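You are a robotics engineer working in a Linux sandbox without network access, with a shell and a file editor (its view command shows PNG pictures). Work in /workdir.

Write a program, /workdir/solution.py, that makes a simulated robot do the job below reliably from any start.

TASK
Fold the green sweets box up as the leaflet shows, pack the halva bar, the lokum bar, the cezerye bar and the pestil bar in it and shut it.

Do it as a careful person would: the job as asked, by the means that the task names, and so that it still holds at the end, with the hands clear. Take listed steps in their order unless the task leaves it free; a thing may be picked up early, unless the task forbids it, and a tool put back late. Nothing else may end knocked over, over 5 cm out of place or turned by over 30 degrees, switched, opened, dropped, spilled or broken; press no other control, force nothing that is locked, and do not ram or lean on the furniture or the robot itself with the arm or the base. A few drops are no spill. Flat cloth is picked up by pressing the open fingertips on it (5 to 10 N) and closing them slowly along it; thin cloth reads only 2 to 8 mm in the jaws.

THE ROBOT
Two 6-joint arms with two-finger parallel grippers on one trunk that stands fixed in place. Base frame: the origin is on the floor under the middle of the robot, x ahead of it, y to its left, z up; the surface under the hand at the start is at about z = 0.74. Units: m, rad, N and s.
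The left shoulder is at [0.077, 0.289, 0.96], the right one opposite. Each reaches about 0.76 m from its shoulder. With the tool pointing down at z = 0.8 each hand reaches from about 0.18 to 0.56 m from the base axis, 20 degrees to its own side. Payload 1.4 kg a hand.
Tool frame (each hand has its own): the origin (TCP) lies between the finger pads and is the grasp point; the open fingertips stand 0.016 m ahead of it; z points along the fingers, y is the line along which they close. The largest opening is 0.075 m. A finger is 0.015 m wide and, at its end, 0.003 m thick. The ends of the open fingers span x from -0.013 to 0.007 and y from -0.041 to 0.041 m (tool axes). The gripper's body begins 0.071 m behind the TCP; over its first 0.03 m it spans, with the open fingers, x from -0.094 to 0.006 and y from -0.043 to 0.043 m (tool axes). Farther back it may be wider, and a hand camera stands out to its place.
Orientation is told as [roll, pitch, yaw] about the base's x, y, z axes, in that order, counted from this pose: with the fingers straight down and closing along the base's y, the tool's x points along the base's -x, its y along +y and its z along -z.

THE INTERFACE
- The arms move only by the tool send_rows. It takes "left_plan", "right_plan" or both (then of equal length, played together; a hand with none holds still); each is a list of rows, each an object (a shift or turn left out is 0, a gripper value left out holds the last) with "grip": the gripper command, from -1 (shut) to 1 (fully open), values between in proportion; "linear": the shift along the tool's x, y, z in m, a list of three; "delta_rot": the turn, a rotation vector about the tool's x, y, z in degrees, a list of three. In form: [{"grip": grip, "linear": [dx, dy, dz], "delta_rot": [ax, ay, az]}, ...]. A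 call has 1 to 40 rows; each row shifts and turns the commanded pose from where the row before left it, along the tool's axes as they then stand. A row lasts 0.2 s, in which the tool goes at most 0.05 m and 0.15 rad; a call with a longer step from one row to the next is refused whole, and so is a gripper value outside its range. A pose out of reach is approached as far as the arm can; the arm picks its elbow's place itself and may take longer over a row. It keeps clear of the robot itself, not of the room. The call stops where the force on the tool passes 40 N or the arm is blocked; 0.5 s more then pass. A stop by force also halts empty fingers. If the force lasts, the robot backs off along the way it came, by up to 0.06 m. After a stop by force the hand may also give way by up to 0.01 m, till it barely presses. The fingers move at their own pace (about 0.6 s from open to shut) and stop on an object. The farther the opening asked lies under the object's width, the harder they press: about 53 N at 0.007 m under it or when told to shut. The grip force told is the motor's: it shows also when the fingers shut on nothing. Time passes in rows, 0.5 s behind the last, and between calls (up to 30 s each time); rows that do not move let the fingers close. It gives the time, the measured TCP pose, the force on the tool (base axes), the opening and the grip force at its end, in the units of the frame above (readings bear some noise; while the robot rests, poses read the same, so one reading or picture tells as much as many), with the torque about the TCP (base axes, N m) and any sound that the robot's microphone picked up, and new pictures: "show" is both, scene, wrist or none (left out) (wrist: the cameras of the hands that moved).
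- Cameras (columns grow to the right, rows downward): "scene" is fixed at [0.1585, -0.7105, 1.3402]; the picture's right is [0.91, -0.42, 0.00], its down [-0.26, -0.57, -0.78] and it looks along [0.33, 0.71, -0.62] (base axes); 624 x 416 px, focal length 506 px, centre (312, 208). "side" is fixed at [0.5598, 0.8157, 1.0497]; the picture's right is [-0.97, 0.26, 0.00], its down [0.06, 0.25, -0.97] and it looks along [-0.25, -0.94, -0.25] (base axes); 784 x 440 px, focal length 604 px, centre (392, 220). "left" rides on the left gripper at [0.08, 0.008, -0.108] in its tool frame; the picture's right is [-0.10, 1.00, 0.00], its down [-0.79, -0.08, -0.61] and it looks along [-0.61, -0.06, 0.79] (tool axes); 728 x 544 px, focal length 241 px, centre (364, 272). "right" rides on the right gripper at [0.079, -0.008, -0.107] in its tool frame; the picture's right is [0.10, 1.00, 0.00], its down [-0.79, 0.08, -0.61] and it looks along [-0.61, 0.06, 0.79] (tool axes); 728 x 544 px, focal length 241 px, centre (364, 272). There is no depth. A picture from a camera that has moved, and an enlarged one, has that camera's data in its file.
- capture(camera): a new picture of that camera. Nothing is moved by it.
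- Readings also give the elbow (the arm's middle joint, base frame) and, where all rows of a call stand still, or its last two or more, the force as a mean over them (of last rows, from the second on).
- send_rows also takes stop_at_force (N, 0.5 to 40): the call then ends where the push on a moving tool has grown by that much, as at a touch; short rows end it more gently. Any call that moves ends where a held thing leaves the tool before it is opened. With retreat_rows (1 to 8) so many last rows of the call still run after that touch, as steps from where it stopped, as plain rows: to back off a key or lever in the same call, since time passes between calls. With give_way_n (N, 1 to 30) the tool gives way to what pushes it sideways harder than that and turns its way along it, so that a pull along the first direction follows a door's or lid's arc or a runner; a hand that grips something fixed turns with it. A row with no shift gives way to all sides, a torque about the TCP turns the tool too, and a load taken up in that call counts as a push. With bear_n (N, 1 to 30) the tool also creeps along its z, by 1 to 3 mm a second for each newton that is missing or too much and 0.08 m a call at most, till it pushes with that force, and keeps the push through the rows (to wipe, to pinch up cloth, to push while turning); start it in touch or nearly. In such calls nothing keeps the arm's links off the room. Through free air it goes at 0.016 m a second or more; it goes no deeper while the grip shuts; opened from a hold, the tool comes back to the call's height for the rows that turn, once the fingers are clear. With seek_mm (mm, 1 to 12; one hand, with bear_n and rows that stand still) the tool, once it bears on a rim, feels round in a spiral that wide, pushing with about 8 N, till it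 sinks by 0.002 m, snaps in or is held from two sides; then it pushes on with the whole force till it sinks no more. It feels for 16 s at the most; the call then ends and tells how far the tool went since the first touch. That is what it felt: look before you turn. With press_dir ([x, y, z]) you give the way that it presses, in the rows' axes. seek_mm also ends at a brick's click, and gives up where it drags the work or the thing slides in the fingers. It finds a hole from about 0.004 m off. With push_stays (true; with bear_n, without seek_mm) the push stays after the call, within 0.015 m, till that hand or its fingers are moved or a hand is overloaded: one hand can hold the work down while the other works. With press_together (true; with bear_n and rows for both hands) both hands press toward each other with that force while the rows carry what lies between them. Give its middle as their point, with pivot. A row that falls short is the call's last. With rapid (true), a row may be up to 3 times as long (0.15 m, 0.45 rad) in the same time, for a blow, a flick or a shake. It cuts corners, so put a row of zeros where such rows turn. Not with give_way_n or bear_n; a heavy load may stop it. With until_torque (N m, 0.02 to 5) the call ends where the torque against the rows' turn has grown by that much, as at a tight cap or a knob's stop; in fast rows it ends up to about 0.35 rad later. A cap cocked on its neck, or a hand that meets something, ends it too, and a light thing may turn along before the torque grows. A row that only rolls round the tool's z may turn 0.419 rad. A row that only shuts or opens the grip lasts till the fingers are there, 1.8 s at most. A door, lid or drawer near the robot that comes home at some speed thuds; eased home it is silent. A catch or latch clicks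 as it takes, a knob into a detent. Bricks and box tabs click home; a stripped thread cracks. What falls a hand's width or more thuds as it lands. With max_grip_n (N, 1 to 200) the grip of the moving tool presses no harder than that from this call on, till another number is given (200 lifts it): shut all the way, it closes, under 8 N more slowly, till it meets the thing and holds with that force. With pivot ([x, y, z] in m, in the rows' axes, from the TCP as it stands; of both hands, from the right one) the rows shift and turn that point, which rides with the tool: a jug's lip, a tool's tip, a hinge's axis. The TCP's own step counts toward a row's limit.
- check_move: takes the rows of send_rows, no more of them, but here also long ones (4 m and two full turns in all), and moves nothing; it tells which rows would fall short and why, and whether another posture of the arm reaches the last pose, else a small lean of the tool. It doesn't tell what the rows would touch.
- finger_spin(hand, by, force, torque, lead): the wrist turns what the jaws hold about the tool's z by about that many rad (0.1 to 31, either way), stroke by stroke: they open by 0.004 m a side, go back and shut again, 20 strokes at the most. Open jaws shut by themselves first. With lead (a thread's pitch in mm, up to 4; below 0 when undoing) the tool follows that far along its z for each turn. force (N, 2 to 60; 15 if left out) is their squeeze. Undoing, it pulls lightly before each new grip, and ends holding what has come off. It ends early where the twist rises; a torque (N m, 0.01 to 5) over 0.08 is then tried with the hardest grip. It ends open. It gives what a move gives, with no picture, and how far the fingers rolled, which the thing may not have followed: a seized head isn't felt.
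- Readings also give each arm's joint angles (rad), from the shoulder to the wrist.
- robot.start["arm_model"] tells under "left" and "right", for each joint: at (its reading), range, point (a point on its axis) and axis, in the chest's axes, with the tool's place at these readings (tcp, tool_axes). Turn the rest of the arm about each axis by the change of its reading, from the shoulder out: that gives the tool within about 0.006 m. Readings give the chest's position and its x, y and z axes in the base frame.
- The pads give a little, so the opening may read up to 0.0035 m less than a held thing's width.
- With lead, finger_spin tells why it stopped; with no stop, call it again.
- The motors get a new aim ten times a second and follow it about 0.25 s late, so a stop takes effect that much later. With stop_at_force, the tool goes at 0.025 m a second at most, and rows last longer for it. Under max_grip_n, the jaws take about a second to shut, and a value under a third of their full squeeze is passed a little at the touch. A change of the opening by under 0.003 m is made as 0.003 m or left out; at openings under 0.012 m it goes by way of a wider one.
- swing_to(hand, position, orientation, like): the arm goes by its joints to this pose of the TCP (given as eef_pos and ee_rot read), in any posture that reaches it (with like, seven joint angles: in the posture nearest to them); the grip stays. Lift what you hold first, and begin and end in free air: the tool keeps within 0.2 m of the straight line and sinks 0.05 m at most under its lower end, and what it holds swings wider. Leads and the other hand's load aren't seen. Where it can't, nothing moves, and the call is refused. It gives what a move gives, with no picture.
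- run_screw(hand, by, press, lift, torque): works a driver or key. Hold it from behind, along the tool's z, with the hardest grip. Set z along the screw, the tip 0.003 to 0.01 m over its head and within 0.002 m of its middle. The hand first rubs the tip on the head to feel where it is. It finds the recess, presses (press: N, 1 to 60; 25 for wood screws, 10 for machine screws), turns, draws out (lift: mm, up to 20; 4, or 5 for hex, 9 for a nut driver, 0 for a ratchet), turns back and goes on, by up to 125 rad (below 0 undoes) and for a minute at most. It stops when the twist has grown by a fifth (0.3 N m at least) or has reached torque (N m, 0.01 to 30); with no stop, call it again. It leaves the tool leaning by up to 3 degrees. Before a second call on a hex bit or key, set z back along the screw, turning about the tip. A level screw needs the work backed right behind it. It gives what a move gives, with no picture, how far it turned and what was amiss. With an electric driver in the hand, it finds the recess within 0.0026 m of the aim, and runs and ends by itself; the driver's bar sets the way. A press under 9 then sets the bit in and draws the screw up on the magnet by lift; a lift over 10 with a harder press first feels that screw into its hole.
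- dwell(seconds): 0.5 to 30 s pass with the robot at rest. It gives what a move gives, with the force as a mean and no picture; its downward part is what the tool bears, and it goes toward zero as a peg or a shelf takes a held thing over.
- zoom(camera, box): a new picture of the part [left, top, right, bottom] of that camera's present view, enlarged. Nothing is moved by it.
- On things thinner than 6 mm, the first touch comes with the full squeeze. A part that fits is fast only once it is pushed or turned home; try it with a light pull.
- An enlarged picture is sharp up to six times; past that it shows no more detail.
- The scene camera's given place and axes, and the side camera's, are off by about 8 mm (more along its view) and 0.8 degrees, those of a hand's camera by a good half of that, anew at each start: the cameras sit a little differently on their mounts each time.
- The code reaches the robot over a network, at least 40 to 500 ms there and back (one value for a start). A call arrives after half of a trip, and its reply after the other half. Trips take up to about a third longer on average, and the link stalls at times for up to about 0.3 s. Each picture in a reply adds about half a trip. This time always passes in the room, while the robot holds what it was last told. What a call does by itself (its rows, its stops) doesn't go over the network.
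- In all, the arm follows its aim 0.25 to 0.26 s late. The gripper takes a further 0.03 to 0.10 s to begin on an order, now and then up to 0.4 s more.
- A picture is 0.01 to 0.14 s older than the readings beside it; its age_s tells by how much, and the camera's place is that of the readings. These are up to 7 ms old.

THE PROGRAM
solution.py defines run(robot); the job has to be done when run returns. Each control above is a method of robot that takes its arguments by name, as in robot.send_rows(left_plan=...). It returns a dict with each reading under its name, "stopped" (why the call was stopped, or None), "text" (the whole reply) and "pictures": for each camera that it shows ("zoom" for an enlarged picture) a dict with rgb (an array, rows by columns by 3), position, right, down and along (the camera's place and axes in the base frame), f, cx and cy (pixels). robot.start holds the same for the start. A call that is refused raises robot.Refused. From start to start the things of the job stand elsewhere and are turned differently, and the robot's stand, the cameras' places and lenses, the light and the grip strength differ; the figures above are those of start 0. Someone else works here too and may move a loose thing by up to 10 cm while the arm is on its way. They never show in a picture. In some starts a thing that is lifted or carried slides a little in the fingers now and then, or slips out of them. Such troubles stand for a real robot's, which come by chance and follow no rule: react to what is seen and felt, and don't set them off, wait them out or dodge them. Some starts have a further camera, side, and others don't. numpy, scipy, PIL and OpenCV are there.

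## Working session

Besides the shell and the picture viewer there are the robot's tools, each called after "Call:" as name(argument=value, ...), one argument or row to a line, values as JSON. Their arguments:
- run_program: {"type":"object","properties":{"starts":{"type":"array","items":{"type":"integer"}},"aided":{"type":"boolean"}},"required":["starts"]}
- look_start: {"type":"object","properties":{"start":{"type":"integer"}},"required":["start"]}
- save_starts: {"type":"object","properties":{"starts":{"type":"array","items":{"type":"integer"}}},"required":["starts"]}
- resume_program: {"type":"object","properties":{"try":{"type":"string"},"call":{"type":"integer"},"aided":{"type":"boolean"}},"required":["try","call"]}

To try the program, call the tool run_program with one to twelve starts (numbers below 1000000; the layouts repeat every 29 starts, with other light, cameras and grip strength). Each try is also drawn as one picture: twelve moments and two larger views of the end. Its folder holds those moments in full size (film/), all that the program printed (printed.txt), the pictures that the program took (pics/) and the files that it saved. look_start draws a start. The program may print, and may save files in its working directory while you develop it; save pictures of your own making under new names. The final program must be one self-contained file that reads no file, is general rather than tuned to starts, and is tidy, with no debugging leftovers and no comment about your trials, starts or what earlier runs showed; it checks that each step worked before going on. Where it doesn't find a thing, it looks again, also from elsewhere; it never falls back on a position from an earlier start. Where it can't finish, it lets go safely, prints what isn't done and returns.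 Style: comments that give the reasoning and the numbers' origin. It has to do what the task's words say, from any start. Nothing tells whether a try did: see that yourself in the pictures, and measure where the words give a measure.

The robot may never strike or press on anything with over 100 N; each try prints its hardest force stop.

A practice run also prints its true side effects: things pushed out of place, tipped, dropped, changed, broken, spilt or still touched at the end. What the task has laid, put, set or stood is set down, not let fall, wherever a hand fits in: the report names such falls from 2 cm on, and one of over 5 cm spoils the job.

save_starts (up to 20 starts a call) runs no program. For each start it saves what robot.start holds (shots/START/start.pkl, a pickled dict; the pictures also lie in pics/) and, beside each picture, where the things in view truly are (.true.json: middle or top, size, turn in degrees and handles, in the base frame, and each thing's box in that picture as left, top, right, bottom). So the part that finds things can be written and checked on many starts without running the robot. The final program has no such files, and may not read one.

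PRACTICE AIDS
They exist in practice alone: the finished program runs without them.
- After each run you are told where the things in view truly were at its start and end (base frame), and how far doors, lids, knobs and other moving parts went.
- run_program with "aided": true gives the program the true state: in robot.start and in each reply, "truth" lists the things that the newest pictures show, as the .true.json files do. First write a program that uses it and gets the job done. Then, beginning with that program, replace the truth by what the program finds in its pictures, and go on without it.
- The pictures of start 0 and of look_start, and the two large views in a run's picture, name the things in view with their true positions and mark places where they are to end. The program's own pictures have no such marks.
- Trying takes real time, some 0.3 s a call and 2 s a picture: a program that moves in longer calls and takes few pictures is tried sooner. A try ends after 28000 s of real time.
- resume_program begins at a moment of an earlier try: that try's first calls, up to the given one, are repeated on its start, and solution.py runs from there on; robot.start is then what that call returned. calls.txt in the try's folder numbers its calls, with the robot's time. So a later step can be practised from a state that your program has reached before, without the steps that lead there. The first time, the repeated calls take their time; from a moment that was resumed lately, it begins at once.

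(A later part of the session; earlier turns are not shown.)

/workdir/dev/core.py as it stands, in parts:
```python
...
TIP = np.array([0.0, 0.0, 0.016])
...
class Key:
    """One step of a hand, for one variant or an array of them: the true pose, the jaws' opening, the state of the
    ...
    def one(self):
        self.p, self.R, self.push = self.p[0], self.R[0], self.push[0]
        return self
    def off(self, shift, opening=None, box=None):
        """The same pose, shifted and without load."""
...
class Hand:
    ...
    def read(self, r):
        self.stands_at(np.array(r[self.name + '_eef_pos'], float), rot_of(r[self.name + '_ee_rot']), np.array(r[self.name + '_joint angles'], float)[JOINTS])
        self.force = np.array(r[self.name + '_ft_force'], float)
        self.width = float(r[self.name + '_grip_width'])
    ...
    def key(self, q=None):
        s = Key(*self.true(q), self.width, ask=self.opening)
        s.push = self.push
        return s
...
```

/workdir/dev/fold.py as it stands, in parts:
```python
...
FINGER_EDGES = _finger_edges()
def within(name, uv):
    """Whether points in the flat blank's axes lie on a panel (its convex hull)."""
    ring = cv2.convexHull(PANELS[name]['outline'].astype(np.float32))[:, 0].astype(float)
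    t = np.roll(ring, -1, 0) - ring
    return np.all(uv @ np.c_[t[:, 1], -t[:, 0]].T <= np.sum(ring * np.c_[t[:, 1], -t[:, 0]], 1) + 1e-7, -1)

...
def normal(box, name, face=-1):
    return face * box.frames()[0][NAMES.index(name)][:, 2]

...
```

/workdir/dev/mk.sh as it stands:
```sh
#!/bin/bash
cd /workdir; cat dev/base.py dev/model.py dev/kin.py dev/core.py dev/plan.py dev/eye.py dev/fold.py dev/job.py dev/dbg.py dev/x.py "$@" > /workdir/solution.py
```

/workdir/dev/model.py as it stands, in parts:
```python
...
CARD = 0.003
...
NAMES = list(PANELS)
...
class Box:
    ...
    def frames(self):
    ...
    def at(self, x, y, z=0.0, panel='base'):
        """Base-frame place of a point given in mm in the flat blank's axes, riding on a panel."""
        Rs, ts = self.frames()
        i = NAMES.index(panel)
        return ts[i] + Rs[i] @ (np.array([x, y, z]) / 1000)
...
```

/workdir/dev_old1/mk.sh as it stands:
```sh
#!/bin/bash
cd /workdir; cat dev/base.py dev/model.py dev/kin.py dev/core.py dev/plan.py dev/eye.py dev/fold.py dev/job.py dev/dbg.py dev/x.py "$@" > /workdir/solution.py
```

```bash
cd /workdir; cat dev/plan.py dev/eye.py
```

```text
# ---------------------------------------------------------------- choosing poses and ways
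class Trouble(Exception):
    """A step that can't be done as planned."""

def other(h):
    return HANDS[h == 'left']

def panel_blocks(box):
    """A thin block for each panel that stands off the table."""
    out = {}
    for name, R, t in zip(NAMES, *box.frames()):
        ring = PANELS[name]['outline']
        lo, hi = ring.min(0), ring.max(0)
        if (ring @ R[2, :2] + t[2]).max() > box.pos[2] + 0.003:
            out[name] = t + R[:, :2] @ (lo + hi) / 2, R, np.r_[(hi - lo) / 2, CARD / 2]
    return out

def shape_of(W, h, keys=None):
    """The balls of an arm at these keys, or as it stands: true centres, commanded centres and radii."""
    hand, true, told = W.hands[h], [], []
    for s in keys or [hand.key()]:
        p, R = map(np.array, zip((s.p, s.R), hand.told(s.p, s.R, s.push) if keys else hand.chain.fk(hand.cmd)))
        c, r = arm_balls(p, R, hand.chain.ik(p, R)[2], s.opening)
        true.append(c[0]), told.append(c[1])
    return np.array(true), np.array(told), r
NOBODY = [], [], None

def eased(x):
    return np.minimum(x, 1 + 0.1 * (np.minimum(x, 4) - 1))

def ease(W, h, p, R, opening, box=None, mate=None, touching=(), floor=-1.0, push=0.0):
    """How well each pose suits: 1 and more is roomy, under 0 it is out of reach or meets something.
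    The fingers may meet the panels and things named in `touching`; poses under `floor` aren't worked out further."""
    hand = W.hands[h]
    mate = shape_of(W, other(h)) if mate is None else mate
    depth = np.r_[TIP[2] - hand_balls(opening)[:, 2], [1] * ARM_BALLS]
    # The margin wanted grows from the fingertips, whose place is known best, to the body of the hand.
    margin = np.clip(0.003 + 0.1 * depth, 0, 0.012)
    some = (depth > 0.06) | (np.arange(len(depth)) % 3 == 0)
    score = np.full(len(p), 2.0)
    # The true pose must clear the room; the commanded one, which the robot checks itself, must clear the robot.
    for told in (0, 1):
        k = np.flatnonzero(score > floor)
        pk, Rk = hand.told(p[k], R[k], np.broadcast_to(push, (len(p), 6))[k]) if told else (p[k], R[k])
        _, room, joints = hand.chain.ik(pk, Rk)
        score[k] = np.minimum(score[k], eased((room + 0.02) / 0.05 if told else (room - 0.03) / 0.2))
        m = score[k] > floor
        if not m.any():
            break
        k, (c, r) = k[m], arm_balls(pk[m], Rk[m], joints[m], opening)
        gap = np.where(depth > 0.02 + told, c[..., 2] - r - TABLE - CARD, 1)
        low, high = c.min((0, 1)) - 0.09, c.max((0, 1)) + 0.09
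        for name, b in (TRUNK if told else {**TRUNK, **W.things, **panel_blocks(box or W.box)}).items():
            size = np.abs(b[1]) @ b[2]
            if np.all(b[0] + size > low) and np.all(b[0] - size < high):
                counts = depth > 0.045 if name in touching else depth < 1 if name == h else True
                gap = np.minimum(gap, np.where(counts, block_gap(c, r, b) - (0.003 if told else -0.004 * (name in TRUNK)), 1))
        score[k] = np.minimum(score[k], eased((gap / margin).min(1)))
        for one in mate[told]:
            m = score[k] > floor
            if m.any():
                gap = ball_gap(c[m][:, some], r[some], one[None, some], mate[2][some])
                score[k[m]] = np.minimum(score[k[m]], eased((gap - 0.005 * told) / 0.012))
    return score

JOINT_REACH = np.array([1, 1, 1, 0.7, 0.6, 0.35])   # how far a joint's turn moves the hand, roughly
def dense(qs, step=0.025):
    out = [qs[0][None]]
    for a, b in zip(qs, qs[1:]):
        n = int(np.max(np.abs(b - a) * JOINT_REACH) / step) + 1
        out.append(a + (b - a) * np.arange(1, n + 1)[:, None] / n)
    return np.concatenate(out)

def find_way(W, h, goal, opening, mate=None):
    """Joint waypoints from where the hand is to a pose, or None: the shortest clear way over a lazily checked roadmap."""
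    hand = W.hands[h]
    chain, start = hand.chain, hand.true(hand.aim)
    ends = np.array([chain.ik(*start)[0], chain.ik(*goal)[0]])
    def worth(qs):
        return ease(W, h, *chain.fk(qs), opening, mate=mate)
    at_ends = worth(ends)
    def clear(qs):
        # Near its two ends the way need not be better than they are.
        away = np.abs((qs[:, None] - ends) * JOINT_REACH).max(2)
        return worth(qs) >= np.minimum(0.9, (at_ends - 0.25 + 6 * away).min(1))
    if at_ends[1] < -0.5:
        return None
    if clear(dense(ends)).all():
        return ends
    rng = np.random.default_rng(0)
    nodes = [ends]
    for p, R in (start, goal):
        back = rng.uniform(0.01, 0.14, (50, 1)) * (rng.uniform(0, 1, (50, 1)) * (UP + R[:, 2]) - R[:, 2] + rng.normal(0, 0.25, (50, 3)))
        nodes.append(chain.ik(p + back, np.tile(R, (50, 1, 1)))[0])
    u = rng.uniform(0, 1, (200, 1))
    nodes.append(u * ends[0] + (1 - u) * ends[1] + rng.normal(0, 1, (200, 6)) * [0.35, 0.3, 0.3, 0.25, 0.25, 0.4] + [-0.15, -0.2, 0, 0, 0, 0])
    nodes = np.concatenate(nodes)
    nodes = np.r_[ends, nodes[2:][clear(nodes[2:]) & np.all((nodes[2:] > chain.lo) & (nodes[2:] < chain.hi), 1)]]
    # Long hops are dear, as they are less likely to be clear.
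    length = np.linalg.norm((nodes[:, None] - nodes) * JOINT_REACH, axis=2) ** 1.3 + 0.05
    checked = set()
    for _ in range(150):
        dist, before = dijkstra(length, indices=0, return_predecessors=True)
        if np.isinf(dist[1]):
            break
        way = [1]
        while way[-1]:
            way.append(before[way[-1]])
        for a, b in zip(way, way[1:]):
            if (a, b) not in checked:
                if not clear(dense(nodes[[a, b]])).all():
                    length[a, b] = length[b, a] = 0
                    break
                checked.add((a, b))
        else:
            return nodes[way[::-1]]
    return None

def follow_way(W, h, way, opening):
    hand = W.hands[h]
    qs = dense(way, 0.08)[1:]
    before = hand.q.copy()
    if abs(opening - hand.opening) > 0.002:
        W.play({}, {h: opening})
    if not W.play({h: hand.follow(list(zip(*hand.chain.fk(qs))), np.zeros((len(qs), 6)))}, rest=3):
        raise Trouble('the way was blocked')
    hand.learn(before)

def travel(W, h, goal, opening):
    """Go to a pose through free air; the other hand makes room if it must."""
    let_go(W, h)
    way = find_way(W, h, goal, opening)
    if way is None:
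        park(W, other(h))
        way = find_way(W, h, goal, opening)
    if way is None:
        raise Trouble('no clear way')
    follow_way(W, h, way, opening)

def move(W, h, keys, step=0.008, chunk=3, **options):
    """Straight lines through the keys. Where the hand has no load it goes a few rows at a time, making up for its lag."""
    hand = W.hands[h]
    a, rows = hand.key(hand.aim), []
    for b in keys:
        part = between((a.p, a.R), (b.p, b.R), step=step, least=int(abs(b.ask - a.ask) / 0.02) + 1)
        for j, pose in enumerate(part):
            u = (j + 1) / len(part)
            rows.append((pose, a.push + u * (b.push - a.push), a.ask + u * (b.ask - a.ask) if b.ask and a.ask else b.ask))
        a = b
    while rows:
        free = not np.any(rows[0][1])
        n = next((i for i, row in enumerate(rows) if np.any(row[1]) == free or free and i == chunk), len(rows))
        (poses, pushes, widths), rows, before = zip(*rows[:n]), rows[n:], hand.q
        learns = free and not np.any(hand.push)
        if not W.play({h: hand.follow(poses, pushes)}, {h: widths}, rest=1, **options):
            return False
        if learns:
            hand.learn(before)
    return True

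def settle(W, h, key, within=0.0015):
    """Repeat a key until the fingertips are there."""
    for _ in range(3):
        if np.linalg.norm(W.hands[h].tip() - key.p - key.R @ TIP) < within:
            break
        move(W, h, [key])

def let_go(W, h):
    """Take a pressing hand off the card: straight up, or it drags the box along."""
    hand = W.hands[h]
    if hand.holds:
        p, R = hand.true(hand.aim)
        hand.holds = None
        move(W, h, [Key(p + d, R, hand.opening) for d in (0.002 * UP, 0.008 * UP, 0.012 * UP - 0.015 * R[:, 2])])
        W.loosen(0.002, 1)

def leaning(lean, toward, spin):
    """Tool axes with the hand leaning by `lean` toward the bearing `toward`, camera first at bearing `spin` (degrees)."""
    lean, toward, spin = np.broadcast_arrays(*map(np.radians, (lean, toward, spin)))
    axis = np.stack([-np.sin(toward), np.cos(toward), 0 * toward], -1)
    return rv(axis * lean[..., None]) @ rv((spin - np.pi)[..., None] * UP) @ R0

def grid(*ranges):
    return [g.ravel() for g in np.meshgrid(*ranges, indexing='ij')]

def lowest_corner(R, opening=0.0):
    """The point of the fingertips that meets a level surface first."""
    down = -R[..., 2, :]
    return np.stack([0.0005 + 0.0055 * np.clip(down[..., 0] * 10, -1, 1), (opening / 2 + 0.0023) * np.clip(down[..., 1] * 10, -1, 1), 0 * down[..., 0] + TIP[2]], -1)

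def park(W, h):
    let_go(W, h)
    s = 1 if h == 'left' else -1
    for x, y, z in ((0.30, 0.30, 0.93), (0.28, 0.38, 0.97), (0.32, 0.24, 1.0)):
        way = find_way(W, h, (np.array([x, s * y, z]), leaning(15, 180 - s * 20, 180 - s * 20)), W.hands[h].opening)
        if way is not None:
            return follow_way(W, h, way, W.hands[h].opening)
    raise Trouble('no way back')

# ---------------------------------------------------------------- where each hand's camera sits
def _finger_outline():
    """Points (tool axes, y from the pad) round the end of a finger, as its own camera sees it."""
    line = np.array([(-18.5, 0, 0.2), (-9.1, 0, 10.2), (-5.3, 0, 15.5), (5.5, 0, 15.7), (6, 2.7, 15.3), (6, 6.9, -9.5), (6, 11, -19.5)]) / 1000
    parts = [(a + u * (b - a), b - a) for a, b, n in zip(line, line[1:], (6, 4, 8, 4, 16, 6)) for u in (np.arange(n) + 0.5) / n]
    return map(np.array, zip(*parts))
OUTLINE, OUTLINE_DIR = _finger_outline()

def pick(image, uv):
    uv = uv.astype(np.float32)
    return cv2.remap(image, uv[..., 0], uv[..., 1], cv2.INTER_LINEAR, borderMode=cv2.BORDER_REPLICATE)

def find_eye(hand, pic):
    """The camera's place on the hand that makes both fingertips match the picture, and the worse tip's match (0 to 1)."""
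    v = View(pic)
    v.pos, v.R = hand.eye
    rgb = cv2.GaussianBlur(v.rgb.astype(np.float32), (0, 0), 0.7)
    fingers = []
    for s in (-1, 1):
        P = (OUTLINE + [0, hand.width / 2, 0]) * [1, s, 1]
        t = v.project(P + 0.01 * OUTLINE_DIR * [1, s, 1])[0] - v.project(P)[0]
        inside = np.array([(-0.012, s * (hand.width / 2 + y), -0.025) for y in np.linspace(-0.004, 0.016, 15)])
        colours = pick(rgb, v.project(inside[None])[0])[0]
        d = np.log((rgb + 12) / (np.median(colours[np.argsort(np.ptp(colours, axis=1))[:7]], 0) + 12))
        # The finger is dark grey: whatever has a colour, or is much brighter, isn't finger.
        other_colour = np.tanh(3 * np.ptp(d, axis=2) + 0.7 * np.maximum(d.mean(2) - 0.2, 0))
        fingers.append((P, s * np.c_[t[:, 1], -t[:, 0]] / np.linalg.norm(t, axis=1, keepdims=True), other_colour))
    shift = np.zeros(3)
    for span, count in ((0.012, 19), (0.002, 9), (0.002, 9), (0.0005, 7)):
        coarse = span > 0.01
        shifts = shift + (np.array(grid(*[np.linspace(-span, span, count)] * 3)).T * [1, 1, 2]) @ v.R.T
        gap = v.f * (0.009 if coarse else 0.003)
        scores = []
        for P, normal, image in fingers:
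            uv = v.project(P - shifts[:, None])[0]
            step = pick(image if coarse else rgb, uv + gap * normal) - pick(image if coarse else rgb, uv - gap * normal)
            scores.append((step if coarse else np.sqrt(np.linalg.norm(step, axis=-1))).mean(1))
        k = np.argmax(scores[0] + scores[1])
        shift, match = shifts[k], min(s[k] for s in scores) if coarse else match
    return v.pos + shift, match
```

```bash
cd /workdir; cat dev/fold.py dev/job.py dev/dbg.py dev/x.py dev/e21.py dev/off.py; cat /tmp/t.py
```

```text
# ---------------------------------------------------------------- a fingertip on a panel
def _finger_edges():
    """Points along the four long edges of a finger: x, y from the pad, z."""
    up = np.arange(0, 0.046, 0.001)
    thick = 0.0025 + 0.17 * up + 0.25 * np.maximum(up - 0.026, 0)
    front, rear = 0 * up + 0.006, -0.0053 - 0.85 * up
    return np.concatenate([np.c_[x, y, TIP[2] - up] for x, y in ((front, 0 * up), (front, thick), (rear, 0 * up), (rear, 0.0013 + thick / 2))])
FINGER_EDGES = _finger_edges()

def within(name, uv):
    """Whether points in the flat blank's axes lie on a panel (its convex hull)."""
    ring = cv2.convexHull(PANELS[name]['outline'].astype(np.float32))[:, 0].astype(float)
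    t = np.roll(ring, -1, 0) - ring
    return np.all(uv @ np.c_[t[:, 1], -t[:, 0]].T <= np.sum(ring * np.c_[t[:, 1], -t[:, 0]], 1) + 1e-7, -1)

def touch(box, name, spot, R, opening, face=-1, finger=None):
    """TCP places, one for each R, at which a fingertip lies on a face of a panel (-1: the box's outside) at `spot` (mm).
    Where the finger's shank meets the panel's edge first, or its tip the table, it stays that much short.
    `finger` is the side (+-1 along the tool's y) of the one that touches, if the jaws are open."""
    Rs, ts = box.frames()
    Rp, t = Rs[NAMES.index(name)], ts[NAMES.index(name)]
    if finger is None:
        points = np.r_[FINGER_EDGES, FINGER_EDGES * [1, -1, 1]]
        rays, tip = points @ R.transpose(0, 2, 1), R @ TIP
    else:
        side = np.stack([1 + 0 * finger, finger, 1 + 0 * finger], -1)[:, None]
        rays = ((FINGER_EDGES + [0, opening / 2, 0]) * side) @ R.transpose(0, 2, 1)
        tip = R @ TIP + R[..., 1] * finger[:, None] * opening / 2
    p = box.at(*spot, 0, name) - tip
    local = (p[:, None] + rays - t) @ Rp
    depth = np.where(within(name, local[..., :2]), CARD / 2 - face * local[..., 2], -1).max(1)
    p += np.maximum(depth, 0)[:, None] * face * Rp[:, 2]
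    under = np.maximum(box.pos[2] - (p[:, 2] + rays[..., 2].min(1)), 0)
    return p - R[..., 2] * (under / np.maximum(-R[:, 2, 2], 0.3))[:, None]

# A crease bent this far (degrees) ... keeps this much; past about 115 degrees it is crushed and keeps more.
PEAKS, KEPT = (0, 10, 42, 115, 135, 160), (0, 0, 17, 49, 79, 112)
def keeps(peak):
    return np.interp(peak, PEAKS, KEPT)

def peak_for(kept):
    return np.interp(kept, KEPT[1:], PEAKS[1:])

def turns(angles, axis):
    return rv(np.radians(angles)[:, None] * np.eye(3)[axis])

# ---------------------------------------------------------------- strokes
class Stroke:
    """A move in many variants. keys(box, k) lists its steps for the variants k; the first and last are in free air.
    `touching` names the panels that the fingers are meant to meet."""
    def __init__(self, keys, cost, touching):
        self.keys, self.cost, self.touching = keys, cost, touching
    def rate(self, W, h, box, count=60):
        """The best variants for a hand, with their ease less their cost; reach sifts them before clearance does."""
        keys = self.keys(box, np.arange(len(self.cost)))
        keys = [keys[i] for i in sorted({*np.linspace(0, len(keys) - 1, 8).astype(int), 1})]
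        room = np.min([W.hands[h].chain.ik(s.p, s.R)[1] for s in keys], 0)
        score = np.minimum((room - 0.03) / 0.2, 1.3)
        for s in keys:
            k = np.flatnonzero(score > -0.3)
            if len(k):
                score[k] = np.minimum(score[k], ease(W, h, s.p[k], s.R[k], s.opening, s.box, NOBODY, self.touching, -0.3, s.push[k]))
        k = np.argsort(self.cost - score)[:count]
        return [(score[i] - self.cost[i], h, i) for i in k if score[i] > 0.15]
    def steps(self, box, i):
        return [s.one() for s in self.keys(box, np.array([i]))]

def sweep(W, h, steps):
    """The balls of an arm along a stroke."""
    return shape_of(W, h, [steps[j] for j in np.linspace(0, len(steps) - 1, 6).astype(int)])

def press_poses(W, h, places, states, mate, force):
    """Poses of the shut fingers on these places (listed best first), best first, each with its worth."""
    i, lean, toward, spin = grid(np.arange(len(places)), (12, 26, 38, 50), np.arange(0, 360, 30), np.arange(0, 360, 24))
    R = leaning(lean, toward, spin)
    p = np.array(places)[i] - apply(R, lowest_corner(R))
    cost = 0.002 * lean + 0.04 * i
    score = np.minimum((W.hands[h].chain.ik(p, R)[1] - 0.03) / 0.2, 1.3)
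    for box, who in [(states[0], (mate[0][::max(1, len(mate[0]) - 1)], [], mate[2]))] + [(b, NOBODY) for b in states[1:]] + [(states[0], mate)]:
        k = np.flatnonzero(score > 0.15)
        k = k[np.argsort((cost - score)[k])]
        if who is mate:
            score[k[150:]], k = 0, k[:150]
        if len(k):
            score[k] = np.minimum(score[k], ease(W, h, p[k], R[k], 0.0, box, who, floor=0.15, push=np.r_[-force * UP, 0, 0, 0]))
    return [(score[k] - cost[k], (p[k], R[k])) for k in np.argsort(cost - score)[:4] if score[k] > 0.15]

def press(W, h, pose, panel, force):
    """Come down on a panel from just above, looking first, and keep it pressed on the table."""
    before = W.box
    look(W, [h])
    p, R = carried(pose, before, W.box)
    move(W, h, [Key(p + 0.004 * UP, R)] + [Key(p, R, loads=[(-u * force * UP, TIP)]) for u in (0.2, 0.6, 1)])
    W.hands[h].holds = panel
    W.loosen(0.002, 1)

def carried(pose, before, after):
    """A pose that has moved with the box."""
    Q = after.R @ before.R.T
    return after.pos + Q @ (pose[0] - before.pos), Q @ pose[1]

def get_ready(W, stroke, panel=None, spots=(), force=15):
    """Bring one hand to the stroke's start and set the other on `panel` at one of the spots. Gives hand and variant."""
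    options = sorted(sum((stroke.rate(W, h, W.box) for h in HANDS), []), reverse=True)
    best = None
    for worth, h, i in options[:1] + options[2:40:5]:
        if best and worth < best[0] + 0.1:
            break
        if panel is None:
            best = worth, h, i, None
            break
        steps, g = stroke.steps(W.box, i), other(h)
        mate, states = sweep(W, h, steps), [steps[j].box for j in (0, len(steps) // 3, len(steps) * 2 // 3, -4)]
        if W.hands[g].holds == panel:
            p, R = W.hands[g].true()
            stays = min(ease(W, g, p[None] + 0.004 * UP, R[None], 0.0, b, mate, push=W.hands[g].push)[0] for b in states)
            if stays > 0.7 and min(np.linalg.norm(W.box.at(*s) - W.hands[g].tip()) for s in spots) < 0.025:
                way = find_way(W, h, (steps[0].p, steps[0].R), steps[0].opening)
                if way is not None:
                    follow_way(W, h, way, steps[0].opening)
                    note('READY', h, i, round(worth, 2), 'holder stays', round(stays, 2))
                    return h, i
        poses = press_poses(W, g, [W.box.at(*s, 1.5) for s in spots], states, mate, force)
        if poses and (not best or min(worth, poses[0][0]) > best[0]):
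            best = min(worth, poses[0][0]), h, i, poses
    if not best:
        raise Trouble('out of reach')
    worth, h, i, poses = best
    note('READY', h, i, round(worth, 2))
    g = other(h)
    let_go(W, g)
    steps = stroke.steps(W.box, i)
    if panel is None and min(ease(W, g, *(x[None] for x in W.hands[g].true()), W.hands[g].width, s.box, sweep(W, h, steps))[0] for s in steps[::4]) < 0.9:
        park(W, g)
    travel(W, h, (steps[0].p, steps[0].R), steps[0].opening)
    if panel is None:
        return h, i
    for _, (p, R) in poses:
        way = find_way(W, g, (p + 0.02 * UP, R), 0.0)
        if way is not None:
            follow_way(W, g, way, 0.0)
            press(W, g, (p, R), panel, force)
            return h, i
    raise Trouble('no way for the holding hand')

def normal(box, name, face=-1):
    return face * box.frames()[0][NAMES.index(name)][:, 2]

def push_stroke(box, name, spots, path, carry=0.0, face=-1, touching=()):
    """Shut fingertips push a panel through `path`, a list of crease angles. While the panel is low the finger's
    shank carries its edge by friction, pressing along it with the force `carry`."""
    j, lean, toward, spin = grid(np.arange(len(spots)), (8, 22, 36, 48), np.arange(0, 360, 30), np.arange(0, 360, 24))
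    R_all = box.R.T @ leaning(lean, toward, spin)
    def keys(box, k):
        R, out, rest = box.R @ R_all[k], [], box
        for angles in path:
            b, p = box.with_(angles), np.zeros((len(k), 3))
            for n in np.unique(j[k]):
                p[j[k] == n] = touch(b, name, spots[n], R[j[k] == n], 0.0, face)
            away = normal(b, name, face)
            along = np.cross(away, np.cross(away, UP))
            force = carry * np.clip((-away[2] - 0.45) / 0.25, 0, 1) * along / max(np.linalg.norm(along), 1e-6)
            out.append(Key(p, R, 0.0, b, [(force, TIP)]))
        def off(key):
            away = normal(key.box, name, face)
            away[2] = max(away[2], 0)
            away /= np.linalg.norm(away)
            return [key.off(0.007 * away), key.off(0.009 * away - 0.035 * R[..., 2])]
        return off(out[0])[::-1] + out + off(out[-1])
    # The finger should not point away from the panel's face, nor overhang an edge that it is to carry.
    normals = np.array([box.R.T @ normal(box.with_(a), name, face) for a in path])
    cost = 0.003 * lean + 0.05 * j + 0.3 * np.maximum(R_all[..., 2] @ normals.T, 0).max(1)
    if normals[0, 2] < -0.7:
        rays = np.r_[FINGER_EDGES, FINGER_EDGES * [1, -1, 1]] @ R_all.transpose(0, 2, 1)
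        height = rays[..., 2] - rays[..., 2].min(1, keepdims=True)
        ahead = -rays[..., :2] @ normals[0, :2] / np.linalg.norm(normals[0, :2])
        ramp = np.degrees(np.arctan2(np.where(height < 0.004, ahead, -1).max(1) - np.where(np.abs(height - 0.018) < 0.002, ahead, -1).max(1), 0.014))
        cost += 0.01 * np.maximum(20 - ramp, 0) + 0.1 * np.maximum(-ramp, 0)
    return Stroke(keys, cost, (name, *touching))

def jaw_axes(out, tilt, side, flip):
    """Tool axes, in the box's, with the jaws closing along the bearing `out`; `tilt` lifts the outer finger."""
    return Rz(out) @ Ry(-tilt) @ turns(side, 0) @ turns(flip, 2) @ R0

def jaw_tip(out, side, flip, which, opening):
    """The lowest corner of the outer (1) or inner (-1) finger's pad, in tool axes."""
    R = jaw_axes(out, 0, side, flip)
    return np.c_[lowest_corner(R)[:, 0], which * np.sign(R[..., 1] @ Rz(out)[:, 0]) * opening / 2, 0 * side + TIP[2]]

def scoop_stroke(box, shares, name, edges, out, rise, press=12.0, span=0.066):
    """One fingertip presses the card on the table, the other squeezes a panel's cut edge and lifts it by friction
    as the hand tilts. `shares` tells how the bend spreads over the creases between the two."""
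    j, side, flip = grid(np.arange(len(edges)), np.arange(-40, 41, 8), (90, -90))
    def keys(box, k):
        o = box.R @ Rz(out)[:, 0]
        def tip(which, w):
            return jaw_tip(out, side[k], flip[k], which, w)
        def edge(b):
            return np.array([b.at(*e, -1.5, name) for e in edges])[j[k]]
        # The inner fingertip stays where it is set down; the outer one starts on the table.
        foot = edge(box) * [1, 1, 0] + (box.pos[2] + CARD / 2) * UP - span * o
        under = edge(box)[0, 2] - (box.pos[2] - CARD / 2)
        def key(b, inner, outer, opening=None):
            d = edge(b)[0] - foot[0]
            d = np.array([d @ o, d[2]])
            R = box.R @ jaw_axes(out, np.degrees(np.arctan2(d[1], d[0]) - np.arcsin(under / np.linalg.norm(d))), side[k], flip[k])
            w = opening or np.sqrt(d @ d - under ** 2)
            return Key(foot - apply(R, tip(-1, w)), R, w, b, [(-inner * press * UP, tip(-1, w)), (-outer * press * UP, tip(1, w))], opening or 0.0)
        down = key(box, 0.2, 0.15, OPEN)
        steps = [down.off(0.02 * UP), down.off(0.004 * UP), down, key(box, 0.65, 0.35, OPEN)] + [key(box, 0.65, 0.35)] * 4
        for a in np.linspace(0, rise, int(rise / 5) + 1):
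            b = box.with_({n: box.ang[n] + share * a for n, share in shares.items()})
            steps.append(key(b, 1, 0))
        rest = box.with_({n: max(keeps(b.ang[n]), box.ang[n]) for n in shares})
        wide = key(b, 0.4, 0, OPEN)
        return steps + [wide, wide.off(0.006 * UP + 0.003 * o, box=rest), wide.off(0.03 * UP + 0.003 * o, box=rest)]
    return Stroke(keys, 0.004 * np.abs(side) + 0.03 * j, (name, *shares))

# ---------------------------------------------------------------- folding
def perform(W, stroke, panel=None, spots=(), force=10, tail=3, exact=False, **options):
    h, i = get_ready(W, stroke, panel, spots, force)
    W.loosen(0.002, 1)
    look(W, [h]); sync(W)
    steps = stroke.steps(W.box, i)
    go = (lambda keys: trace(W, h, keys, every=TRACE[0], **options)) if TRACE[0] else lambda keys: move(W, h, keys, **options)
    go(steps[:2])
    settle(W, h, steps[1])
    go(steps[2:-tail])
    if exact:
        settle(W, h, steps[-tail - 1])
    truth_now(W, 'peak')
    go(steps[-tail:])
    return h, steps[-tail - 1].box

def observe(W, guesses):
    for n, (a, sd) in guesses.items():
        W.unsure(n, a, sd)
    W.loosen(0.004, 1.5)
    look(W, [*HANDS, *W.fixed]); sync(W)
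    note('  now', ' '.join(f'{k} {v:.1f}' for k, v in W.box.ang.items() if abs(v) > 1))

MIDDLE = [(0, 0), (35, 0), (-35, 0), (0, 30), (0, -30), (60, 20), (-60, 20), (60, -20), (-60, -20)]
def scoop(W, shares, name, edges, out, squeeze=5):
    for _ in range(4):
        if W.box.local(W.box.at(*edges[0], 0, name))[2] > 7.5:
            return
        note('SCOOP', name)
        h, peak = perform(W, scoop_stroke(W.box, shares, name, edges, out, 36), max_grip_n=squeeze)
        observe(W, {n: (keeps(peak.ang[n]), 6) for n in shares})
    raise Trouble('would not lift')

def bend(W, name, spots, target, panel, holds, carry=3.0):
    a, peak = W.box.ang[name], peak_for(target)
    note('BEND', name, round(a, 1), target, peak)
    path = [*np.linspace(a, peak, int((peak - a) / 12) + 2), *np.linspace(peak, target - 3, 5)[1:]]
    perform(W, push_stroke(W.box, name, spots, [{name: x} for x in path], carry), panel, holds, tail=6, exact=True)
    observe(W, {name: (target, 10)})
TRUE={'front wall':'front','wall top':'top','inner wall':'inner','back wall':'back','lid':'lid','lid flap':'flap','left side':'side-','right side':'side+','left front ear':'fear-','right front ear':'fear+','left back ear':'bear-','right back ear':'bear+','left lid wing':'wing-','right lid wing':'wing+'}
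def true_box(truth,prev=None):
    T={t['name']:t for t in truth}
    b=T['green sweets box']; ang=dict(prev.ang) if prev else {}
    for n,t in T.items():
        if n[17:] in TRUE: ang[TRUE[n[17:]]]=t['now']
    B=Box([*b['centre'][:2],0.7415],Rz(b['yaw']),ang); B.tilt=b.get('tilt'); B.z=b['centre'][2]
    B.known=[TRUE[n[17:]] for n in T if n[17:] in TRUE]
    return B
def draw(box,view,name=None,extra=None,up=1):
    im=cv2.resize(view.rgb[:,:,::-1].copy(),None,fx=up,fy=up,interpolation=cv2.INTER_CUBIC)
    e=visible_edges(box,view)
    off,w=find_edges(view,e,0.002)
    for uv,ww,o,sc in zip(e['uv'],w,off,e['scale']):
        cv2.circle(im,tuple(np.round(((uv+0.5)*up-0.5)*16).astype(int).tolist()),16,(0,255,255) if ww>0 and abs(o)<max(1,0.001*sc) else (0,0,255),-1,cv2.LINE_AA,4)
    for P in (extra if extra is not None else []):
        uv=view.project(P)[0]; cv2.circle(im,tuple(np.round(((uv+0.5)*up-0.5)*16).astype(int).tolist()),32,(255,0,255),-1,cv2.LINE_AA,4)
    if name: cv2.imwrite(name,im)
    return im
def loadpic(f):
    import json
    p=json.load(open(f[:-4]+'.json')); p['rgb']=cv2.imread(f)[:,:,::-1].copy(); return p
LOG=open('log.txt','w')
def note(*a):
    print(*a,file=LOG,flush=True)
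def mm(v,k=1): return np.round(np.asarray(v)*1000,k).tolist()
np.set_printoptions(suppress=True,linewidth=200)
class Counted:
    def __init__(s,r,n=0): s.r,s.n,s.start,s.Refused=r,n,r.start,r.Refused
    def __getattr__(s,k):
        def f(**kw):
            s.n+=1; return getattr(s.r,k)(**kw)
        return f
def freeze(W):
    d={k:v for k,v in W.__dict__.items() if k not in('robot','hands','fixed','box','last')}
    d['box']=(W.box.pos,W.box.R,W.box.ang); d['fixed']={c:(v.pos,v.R,v.f,v.c,v.size) for c,v in W.fixed.items()}
    d['hands']={h:{**H.__dict__,'chain':H.chain.__dict__} for h,H in W.hands.items()}
    return d
def thaw(d,robot=None):
    def mk(cls,dd):
        o=cls.__new__(cls); o.__dict__.update(dd); return o
    W=mk(World,d); W.robot=robot; W.last=getattr(robot,'start',None); W.box=Box(*d['box'])
    W.fixed={c:mk(View,dict(pos=v[0],R=v[1],f=v[2],c=v[3],size=v[4],_feat=None)) for c,v in d['fixed'].items()}
    W.hands={h:mk(Hand,{**H,'chain':mk(Chain,H['chain'])}) for h,H in d['hands'].items()}
    return W
def save(W,tag):
    pickle.dump((freeze(W),W.robot.n),open(f'state_{tag}.pkl','wb')); note('SAVE',tag,'call',W.robot.n,'t',W.last['t'])
def load(robot,path):
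    d,n=pickle.load(open(path,'rb')); return thaw(d,Counted(robot,n))
def known_truth(replies):
    T=None; kn=set()
    for r in replies:
        if 'truth' in r:
            try: T=true_box(r['truth'],T); kn|=set(T.known)
            except KeyError: pass
    if T is not None: T.known=kn
    return T
def look(W,cams,reaches=(0.012,0.006,0.003,0.002,0.0015),tag=None):
    rs=[]; ns=[]
    for c in cams:
        rs.append(W.robot.capture(camera=c)); ns.append((c,W.robot.n))
    T=known_truth(rs)
    pickle.dump((freeze(W),ns,reaches,None if T is None else (T.pos,T.R,{k:T.ang[k] for k in T.known})),open(f'look_{ns[0][1]:04d}.pkl','wb'))
    views=[W.place_view(c,r['pictures'][c]) for c,r in zip(cams,rs)]
    info=W.update(views,reaches); b=W.box
    if T is None: note('look',ns[0][1],cams,info['all'],mm(b.pos),round(b.yaw,1),{k:round(v) for k,v in b.ang.items() if abs(v)>1.5})
    else: note('look',ns[0][1],*cams,info['all'],'off',mm(b.pos-T.pos,0),round(b.yaw-T.yaw),' '.join(f'{k} {b.ang[k]:.0f}/{T.ang[k]:.0f}' for k in HINGES if k in T.known and abs(b.ang[k]-T.ang[k])>2))
    W.true=None if T is None else {k:T.ang[k] for k in T.known}
    return info
def setup(robot):
    W=World(Counted(robot)); T=true_box(robot.start['truth']); W.box=Box(T.pos,T.R,T.ang)
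    for h,H in W.hands.items():
        eye,m=find_eye(H,W.robot.zoom(camera=h,box=[250,200,480,372])['pictures']['zoom'])
        H.eye=(eye,H.eye[1])
    views=[W.place_view(c,p) for c,p in robot.start['pictures'].items()]
    W.update(views,(0.03,0.02,0.012,0.006,0.003,0.002,0.0015))
    return W
def truth_now(W,tag=''):
    rs=[W.robot.capture(camera=c) for c in ('scene','left','right')]; T=known_truth(rs)
    note('TRUE',tag,W.robot.n,' '.join(f'{k} {T.ang[k]:.1f}' for k in HINGES if k in T.known and abs(T.ang[k])>0.5),mm(T.pos[:2],0),round(T.yaw),T.tilt)
    return T
def sync(W):
    if W.true:
        for k,v in W.true.items():
            if abs(W.box.ang[k]-v)>2: W.unsure(k,v,1.0)
NS=[0]
def trace(W,h,keys,every=1,**options):
    H=W.hands[h]
    for n in range(0,len(keys),every):
        ok=move(W,h,keys[n:n+every],**options); G=W.last[h+'_grip_force']
        r=W.robot.zoom(camera=h,box=[164,120,564,420]); cv2.imwrite(f's_{NS[0]:03d}.png',r['pictures']['zoom']['rgb'][:,:,::-1]); NS[0]+=1
        T=known_truth([r]); p,R=H.true(); pa,Ra=H.true(H.aim)
        tips=[np.round(W.box.local(p+R@(TIP+[0,s*H.width/2,0])),1).tolist() for s in(-1,1)]
        note('   s',NS[0]-1,'tips',*tips,'w',mm(H.width),mm(H.opening,0),'G',G,'lag',np.round((pa+Ra@TIP-p-R@TIP)@W.box.R*1000).tolist(),np.round(np.degrees(lg(Ra@R.T))@W.box.R).tolist(),'push',np.round(H.push[:3]@W.box.R).tolist(),'F',np.round(-H.force@W.box.R).tolist(),
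             '' if T is None else ' '.join(f'{k} {T.ang[k]:.0f}' for k in HINGES if k in T.known and abs(T.ang[k]-W.box.ang[k])>1)+f' box {mm((T.pos-W.box.pos)[:2]@W.box.R[:2,:2],0)} {T.tilt}')
        if not ok: break
    return ok
TRACE=[0]
def load_look(robot,path,n):
    return thaw(pickle.load(open(path,'rb'))[0],Counted(robot,n))
def run(robot):
    try: run2(robot)
    except Exception:
        import traceback; note(''.join(l for l in traceback.format_exc().splitlines(True) if '^^' not in l)[-500:])
def run2(robot):
    W=setup(robot); TRACE[0]=3
    W.things['leaflet']=block((0.66,-0.115,0.873),(0.21,0.0965,0.133),Rz(-100))
    for t,s in (('+',1),('-',-1)):
        n='side'+t
        scoop(W,{n:1},n,[(s*141.5,y) for y in(0,-25,25,-45,45)],90-90*s); save(W,'scooped'+t)
        bend(W,n,[(s*128,y) for y in(0,-35,35)],82,'base',MIDDLE); save(W,n); TRACE[0]=0
    for t,s in (('+',1),('-',-1)):
        bend(W,'fear'+t,[(s*115,-100)],85,'base',MIDDLE)
        bend(W,'bear'+t,[(s*115,97)],85,'base',MIDDLE); save(W,'ears'+t)
import os,sys,pickle
os.makedirs('/tmp/off',exist_ok=True); _cwd=os.getcwd(); os.chdir('/tmp/off')
exec(''.join(open('/workdir/dev/'+f).read() for f in('base.py','model.py','kin.py','core.py','plan.py','eye.py','fold.py','job.py','dbg.py','x.py')))
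os.chdir(_cwd)
class Fake:
    def __init__(s,n): s.start=pickle.load(open(f'/workdir/shots/{n}/start.pkl','rb'))
exec(open('/workdir/dev/off.py').read())
W=World(Fake(20)); W.box=Box((0.354,-0.071,0.7415),Rz(0))
W.things['leaflet']=block((0.66,-0.115,0.873),(0.21,0.0965,0.133),Rz(-100))
def show(st,n):
    t=time.time(); o=[st.rate(W,h,W.box)[:2] for h in HANDS]; print(n,[[(round(float(x[0]),2),int(x[2])) for x in oo] for oo in o],round(time.time()-t,1))
    _,h,i=max(sum(o,[])); ks=st.steps(W.box,i); t=time.time()
    print('   hold',[round(float(x[0]),2) for x in press_poses(W,other(h),[W.box.at(*s,1.5) for s in MIDDLE],[ks[j].box for j in(0,5,-7)],sweep(W,h,ks),10)],round(time.time()-t,1)); return ks
for s,n in((1,'side+'),(-1,'side-')):
    ks=show(scoop_stroke(W.box,{n:1},n,[(s*141.5,y) for y in(0,-25,25,-45,45)],90-90*s,36),n)
    W.box.ang[n]=14
    ks=show(push_stroke(W.box,n,[(s*128,y) for y in(0,-35,35)],[{n:a} for a in[*np.linspace(14,137,11),120,100,80]],3),n)
    W.box.ang[n]=82
for k in ks: print(W.box.local(k.p+k.R@TIP).round(1),np.round(k.R[:,2],2),k.push[:3].round(2),round(k.box.ang[n]))
for t,s in (('+',1),('-',-1)):
  for n,sp in(('fear'+t,(s*115,-100)),('bear'+t,(s*115,97))):
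    show(push_stroke(W.box,n,[sp],[{n:a} for a in[*np.linspace(0,139,11),120,100,80]],3),n); W.box.ang[n]=85
```

```bash
cd /workdir; python3 - <<'E'
s=open('dev/core.py').read()
s=s.replace("""        self.p, self.R, self.push = self.p[0], self.R[0], self.push[0]
        return self
""","""        key = Key(self.p[0], self.R[0], self.opening, self.box, ask=self.ask)
        key.push = self.push[0]
        return key
""")
open('dev/core.py','w').write(s)
E
time python3 /tmp/t.py; cat dev/lg.sh; cat dev/last.sh
```

```text
side+ [[(0.78, 45), (0.74, 89)], [(0.87, 100), (0.83, 10)]] 0.1
   hold [1.04, 0.99, 0.98, 0.98] 0.6
side+ [[(-2.52, 427), (-2.63, 244)], [(-1.77, 1541), (-2.18, 1556)]] 1.6
   hold [1.08, 1.05, 1.04, 1.03] 0.8
side- [[(0.38, 10), (0.32, 54)], [(0.51, 17), (0.5, 39)]] 0.1
   hold [] 0.3
side- [[(-1.14, 34), (-1.18, 754)], [(-1.13, 161), (-1.18, 881)]] 1.9
   hold [0.82, 0.75, 0.62, 0.6] 0.6
[-143.3   -9.6   35.5] [-0.07  0.12 -0.99] [0. 0. 0.] 14
[-143.7   -5.4    0.9] [-0.07  0.12 -0.99] [0. 0. 0.] 14
[-136.7   -5.4    0.9] [-0.07  0.12 -0.99] [ 2.91  0.   -0.73] 14
[-145.6   -4.1    0.9] [-0.07  0.12 -0.99] [ 2.69  0.   -1.33] 26
[-148.4   -2.1    0.9] [-0.07  0.12 -0.99] [ 2.34  0.   -1.87] 39
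[-134.5    0.     9.7] [-0.07  0.12 -0.99] [ 1.37  0.   -1.68] 51
[-125.4    0.    20.7] [-0.07  0.12 -0.99] [ 0.    0.   -0.01] 63
[-115.7    0.    27.6] [-0.07  0.12 -0.99] [0. 0. 0.] 76
[-105.8    0.    31.2] [-0.07  0.12 -0.99] [0. 0. 0.] 88
[-96.    0.   31.9] [-0.07  0.12 -0.99] [0. 0. 0.] 100
[-88.4   0.   30.7] [-0.07  0.12 -0.99] [0. 0. 0.] 112
[-81.7   0.   28.1] [-0.07  0.12 -0.99] [0. 0. 0.] 125
[-75.8   0.   24. ] [-0.07  0.12 -0.99] [0. 0. 0.] 137
[-84.2   0.   29.3] [-0.07  0.12 -0.99] [0. 0. 0.] 120
[-96.    0.   31.9] [-0.07  0.12 -0.99] [0. 0. 0.] 100
[-112.     0.    29.2] [-0.07  0.12 -0.99] [0. 0. 0.] 80
[-119.     0.    29.2] [-0.07  0.12 -0.99] [0. 0. 0.] 80
[-118.6   -4.2   63.9] [-0.07  0.12 -0.99] [0. 0. 0.] 80
fear+ [[(0.25, 424), (0.15, 407)], [(0.87, 117), (0.86, 312)]] 0.6
   hold [0.95, 0.94, 0.93, 0.9] 0.8
bear+ [[(1.0, 47), (0.99, 228)], [(0.97, 118), (0.94, 133)]] 0.7
   hold [0.98, 0.93, 0.93, 0.91] 0.9
fear- [[(0.9, 229), (0.86, 213)], [(1.03, 131), (1.02, 116)]] 0.6
   hold [0.9, 0.85, 0.83, 0.83] 0.6
bear- [[(1.0, 229), (1.0, 64)], [(1.06, 146), (1.05, 71)]] 0.7
   hold [] 0.4
#!/bin/bash
cat ${1:-$(/workdir/dev/last.sh)}/log.txt | sed 's/\.0\b//g; s/, / /g' | cut -c1-${2:-175}
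#!/bin/bash
ls -d /workdir/runs/* | tail -${1:-1}
real	0m12.051s
user	0m10.870s
sys	0m1.263s
```

```bash
cd /workdir; python3 - <<'E'
s=open('dev/fold.py').read()
a=s.index("def touch(");b=s.index("# A crease bent this far")
s=s[:a]+'''def normal(box, name, face=-1):
    return face * box.frames()[0][NAMES.index(name)][:, 2]

def way_off(box, name, face=-1):
    """The way off a panel's face: along its normal, but never down into the table."""
    away = normal(box, name, face)
    away[2] = max(away[2], 0)
    return away / np.linalg.norm(away)

def touch(box, name, spot, R, opening, face=-1, finger=None):
    """TCP places, one for each R, at which a fingertip lies on a face of a panel (-1: the box's outside) at `spot` (mm).
    Where the finger's shank meets the panel's edge first, it stays that much short.
    `finger` is the side (+-1 along the tool's y) of the one that touches, if the jaws are open."""
    Rs, ts = box.frames()
    Rp, t = Rs[NAMES.index(name)], ts[NAMES.index(name)]
    if finger is None:
        points = np.r_[FINGER_EDGES, FINGER_EDGES * [1, -1, 1]]
        rays, tip = points @ R.transpose(0, 2, 1), R @ TIP
    else:
        side = np.stack([1 + 0 * finger, finger, 1 + 0 * finger], -1)[:, None]
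        rays = ((FINGER_EDGES + [0, opening / 2, 0]) * side) @ R.transpose(0, 2, 1)
        tip = R @ TIP + R[..., 1] * finger[:, None] * opening / 2
    p = box.at(*spot, 0, name) - tip
    p[:, 2] = np.maximum(p[:, 2], box.pos[2] - rays[..., 2].min(1))
    away = way_off(box, name, face)
    local, d = (p[:, None] + rays - t) @ Rp, away @ Rp
    shift = (face * CARD / 2 - local[..., 2]) / d[2]
    return p + np.where(within(name, local[..., :2] + shift[..., None] * d[:2]), shift, 0).max(1)[:, None] * away

'''+s[b:]
a=s.index("def normal(box, name, face=-1):\n    return face * box.frames()[0][NAMES.index(name)][:, 2]\n\ndef push_stroke");b=s.index("def push_stroke")
s=s[:a]+s[b:]
s=s.replace("""            away = normal(key.box, name, face)
            away[2] = max(away[2], 0)
            away /= np.linalg.norm(away)
""","""            away = way_off(key.box, name, face)
""")
open('dev/fold.py','w').write(s)
E
time python3 /tmp/t.py
```

```text
side+ [[(0.78, 45), (0.74, 89)], [(0.87, 100), (0.83, 10)]] 0.1
   hold [1.04, 0.99, 0.98, 0.98] 0.6
side+ [[(-2.6, 2028), (-2.66, 243)], [(-2.04, 1541), (-2.16, 1556)]] 1.8
   hold [1.09, 1.08, 1.05, 1.04] 0.8
side- [[(0.38, 10), (0.32, 54)], [(0.51, 17), (0.5, 39)]] 0.1
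   hold [] 0.3
side- [[(-1.44, 19), (-1.49, 739)], []] 2.1
   hold [0.19] 0.7
[-145.6    2.4   42.3] [-0.12 -0.07 -0.99] [0. 0. 0.] 14
[-147.8    0.     7.6] [-0.12 -0.07 -0.99] [0. 0. 0.] 14
[-140.8    0.     7.6] [-0.12 -0.07 -0.99] [ 2.91  0.   -0.73] 14
[-140.7    0.    14. ] [-0.12 -0.07 -0.99] [ 2.69  0.   -1.33] 26
[-137.7    0.    19.7] [-0.12 -0.07 -0.99] [ 2.34  0.   -1.87] 39
[-131.5    0.    24.4] [-0.12 -0.07 -0.99] [ 1.37  0.   -1.68] 51
[-124.4    0.    28.1] [-0.12 -0.07 -0.99] [ 0.    0.   -0.01] 63
[-115.8    0.    30.5] [-0.12 -0.07 -0.99] [0. 0. 0.] 76
[-106.7    0.    31.5] [-0.12 -0.07 -0.99] [0. 0. 0.] 88
[-96.8   0.   32. ] [-0.12 -0.07 -0.99] [0. 0. 0.] 100
[-88.5   0.   30.8] [-0.12 -0.07 -0.99] [0. 0. 0.] 112
[-81.9   0.   28.2] [-0.12 -0.07 -0.99] [0. 0. 0.] 125
[-75.9   0.   24.1] [-0.12 -0.07 -0.99] [0. 0. 0.] 137
[-84.4   0.   29.4] [-0.12 -0.07 -0.99] [0. 0. 0.] 120
[-96.8   0.   32. ] [-0.12 -0.07 -0.99] [0. 0. 0.] 100
[-112.3    0.    31. ] [-0.12 -0.07 -0.99] [0. 0. 0.] 80
[-119.3    0.    31. ] [-0.12 -0.07 -0.99] [0. 0. 0.] 80
[-117.1    2.4   65.7] [-0.12 -0.07 -0.99] [0. 0. 0.] 80
fear+ [[(0.58, 443), (0.57, 424)], [(0.91, 102), (0.91, 117)]] 0.6
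   hold [0.95, 0.9, 0.85, 0.83] 0.5
bear+ [[(1.0, 47), (1.0, 228)], [(0.97, 118), (0.95, 133)]] 0.8
   hold [0.98, 0.93, 0.93, 0.91] 0.8
fear- [[(0.9, 229), (0.88, 213)], [(1.05, 131), (1.03, 146)]] 0.8
   hold [0.9, 0.85, 0.83, 0.83] 0.5
bear- [[(1.02, 229), (1.01, 64)], [(1.06, 146), (1.06, 71)]] 0.9
   hold [] 0.4
real	0m12.647s
user	0m11.690s
sys	0m1.040s
```

```bash
cd /workdir; python3 - <<'E'
s=open('dev/fold.py').read()
s=s.replace("cost += 0.01 * np.maximum(20 - ramp, 0) + 0.1 * np.maximum(-ramp, 0)","cost += 0.005 * np.maximum(20 - ramp, 0) + 0.04 * np.maximum(-12 - ramp, 0)")
open('dev/fold.py','w').write(s)
E
python3 /tmp/t.py | grep -v '^\['; dev/mk.sh dev/e21.py
```

```text
side+ [[(0.78, 45), (0.74, 89)], [(0.87, 100), (0.83, 10)]] 0.1
   hold [1.04, 0.99, 0.98, 0.98] 0.6
side+ [[(-0.21, 243), (-0.27, 1683)], [(-0.17, 117), (-0.2, 1557)]] 1.9
   hold [1.08, 1.06, 1.05, 1.05] 0.8
side- [[(0.38, 10), (0.32, 54)], [(0.51, 17), (0.5, 39)]] 0.1
   hold [] 0.3
side- [[(0.28, 19), (0.23, 739)], [(0.29, 176), (0.24, 896)]] 2.2
   hold [0.57, 0.32, 0.27, 0.21] 0.5
fear+ [[(0.58, 443), (0.57, 424)], [(0.91, 102), (0.91, 117)]] 0.7
   hold [0.95, 0.9, 0.85, 0.83] 0.6
bear+ [[(1.0, 47), (1.0, 228)], [(0.97, 118), (0.95, 133)]] 0.8
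   hold [0.98, 0.93, 0.93, 0.91] 0.9
fear- [[(0.9, 229), (0.88, 213)], [(1.05, 131), (1.03, 146)]] 0.8
   hold [0.9, 0.85, 0.83, 0.83] 0.6
bear- [[(1.02, 229), (1.01, 64)], [(1.06, 146), (1.06, 71)]] 0.9
   hold [] 0.4
```

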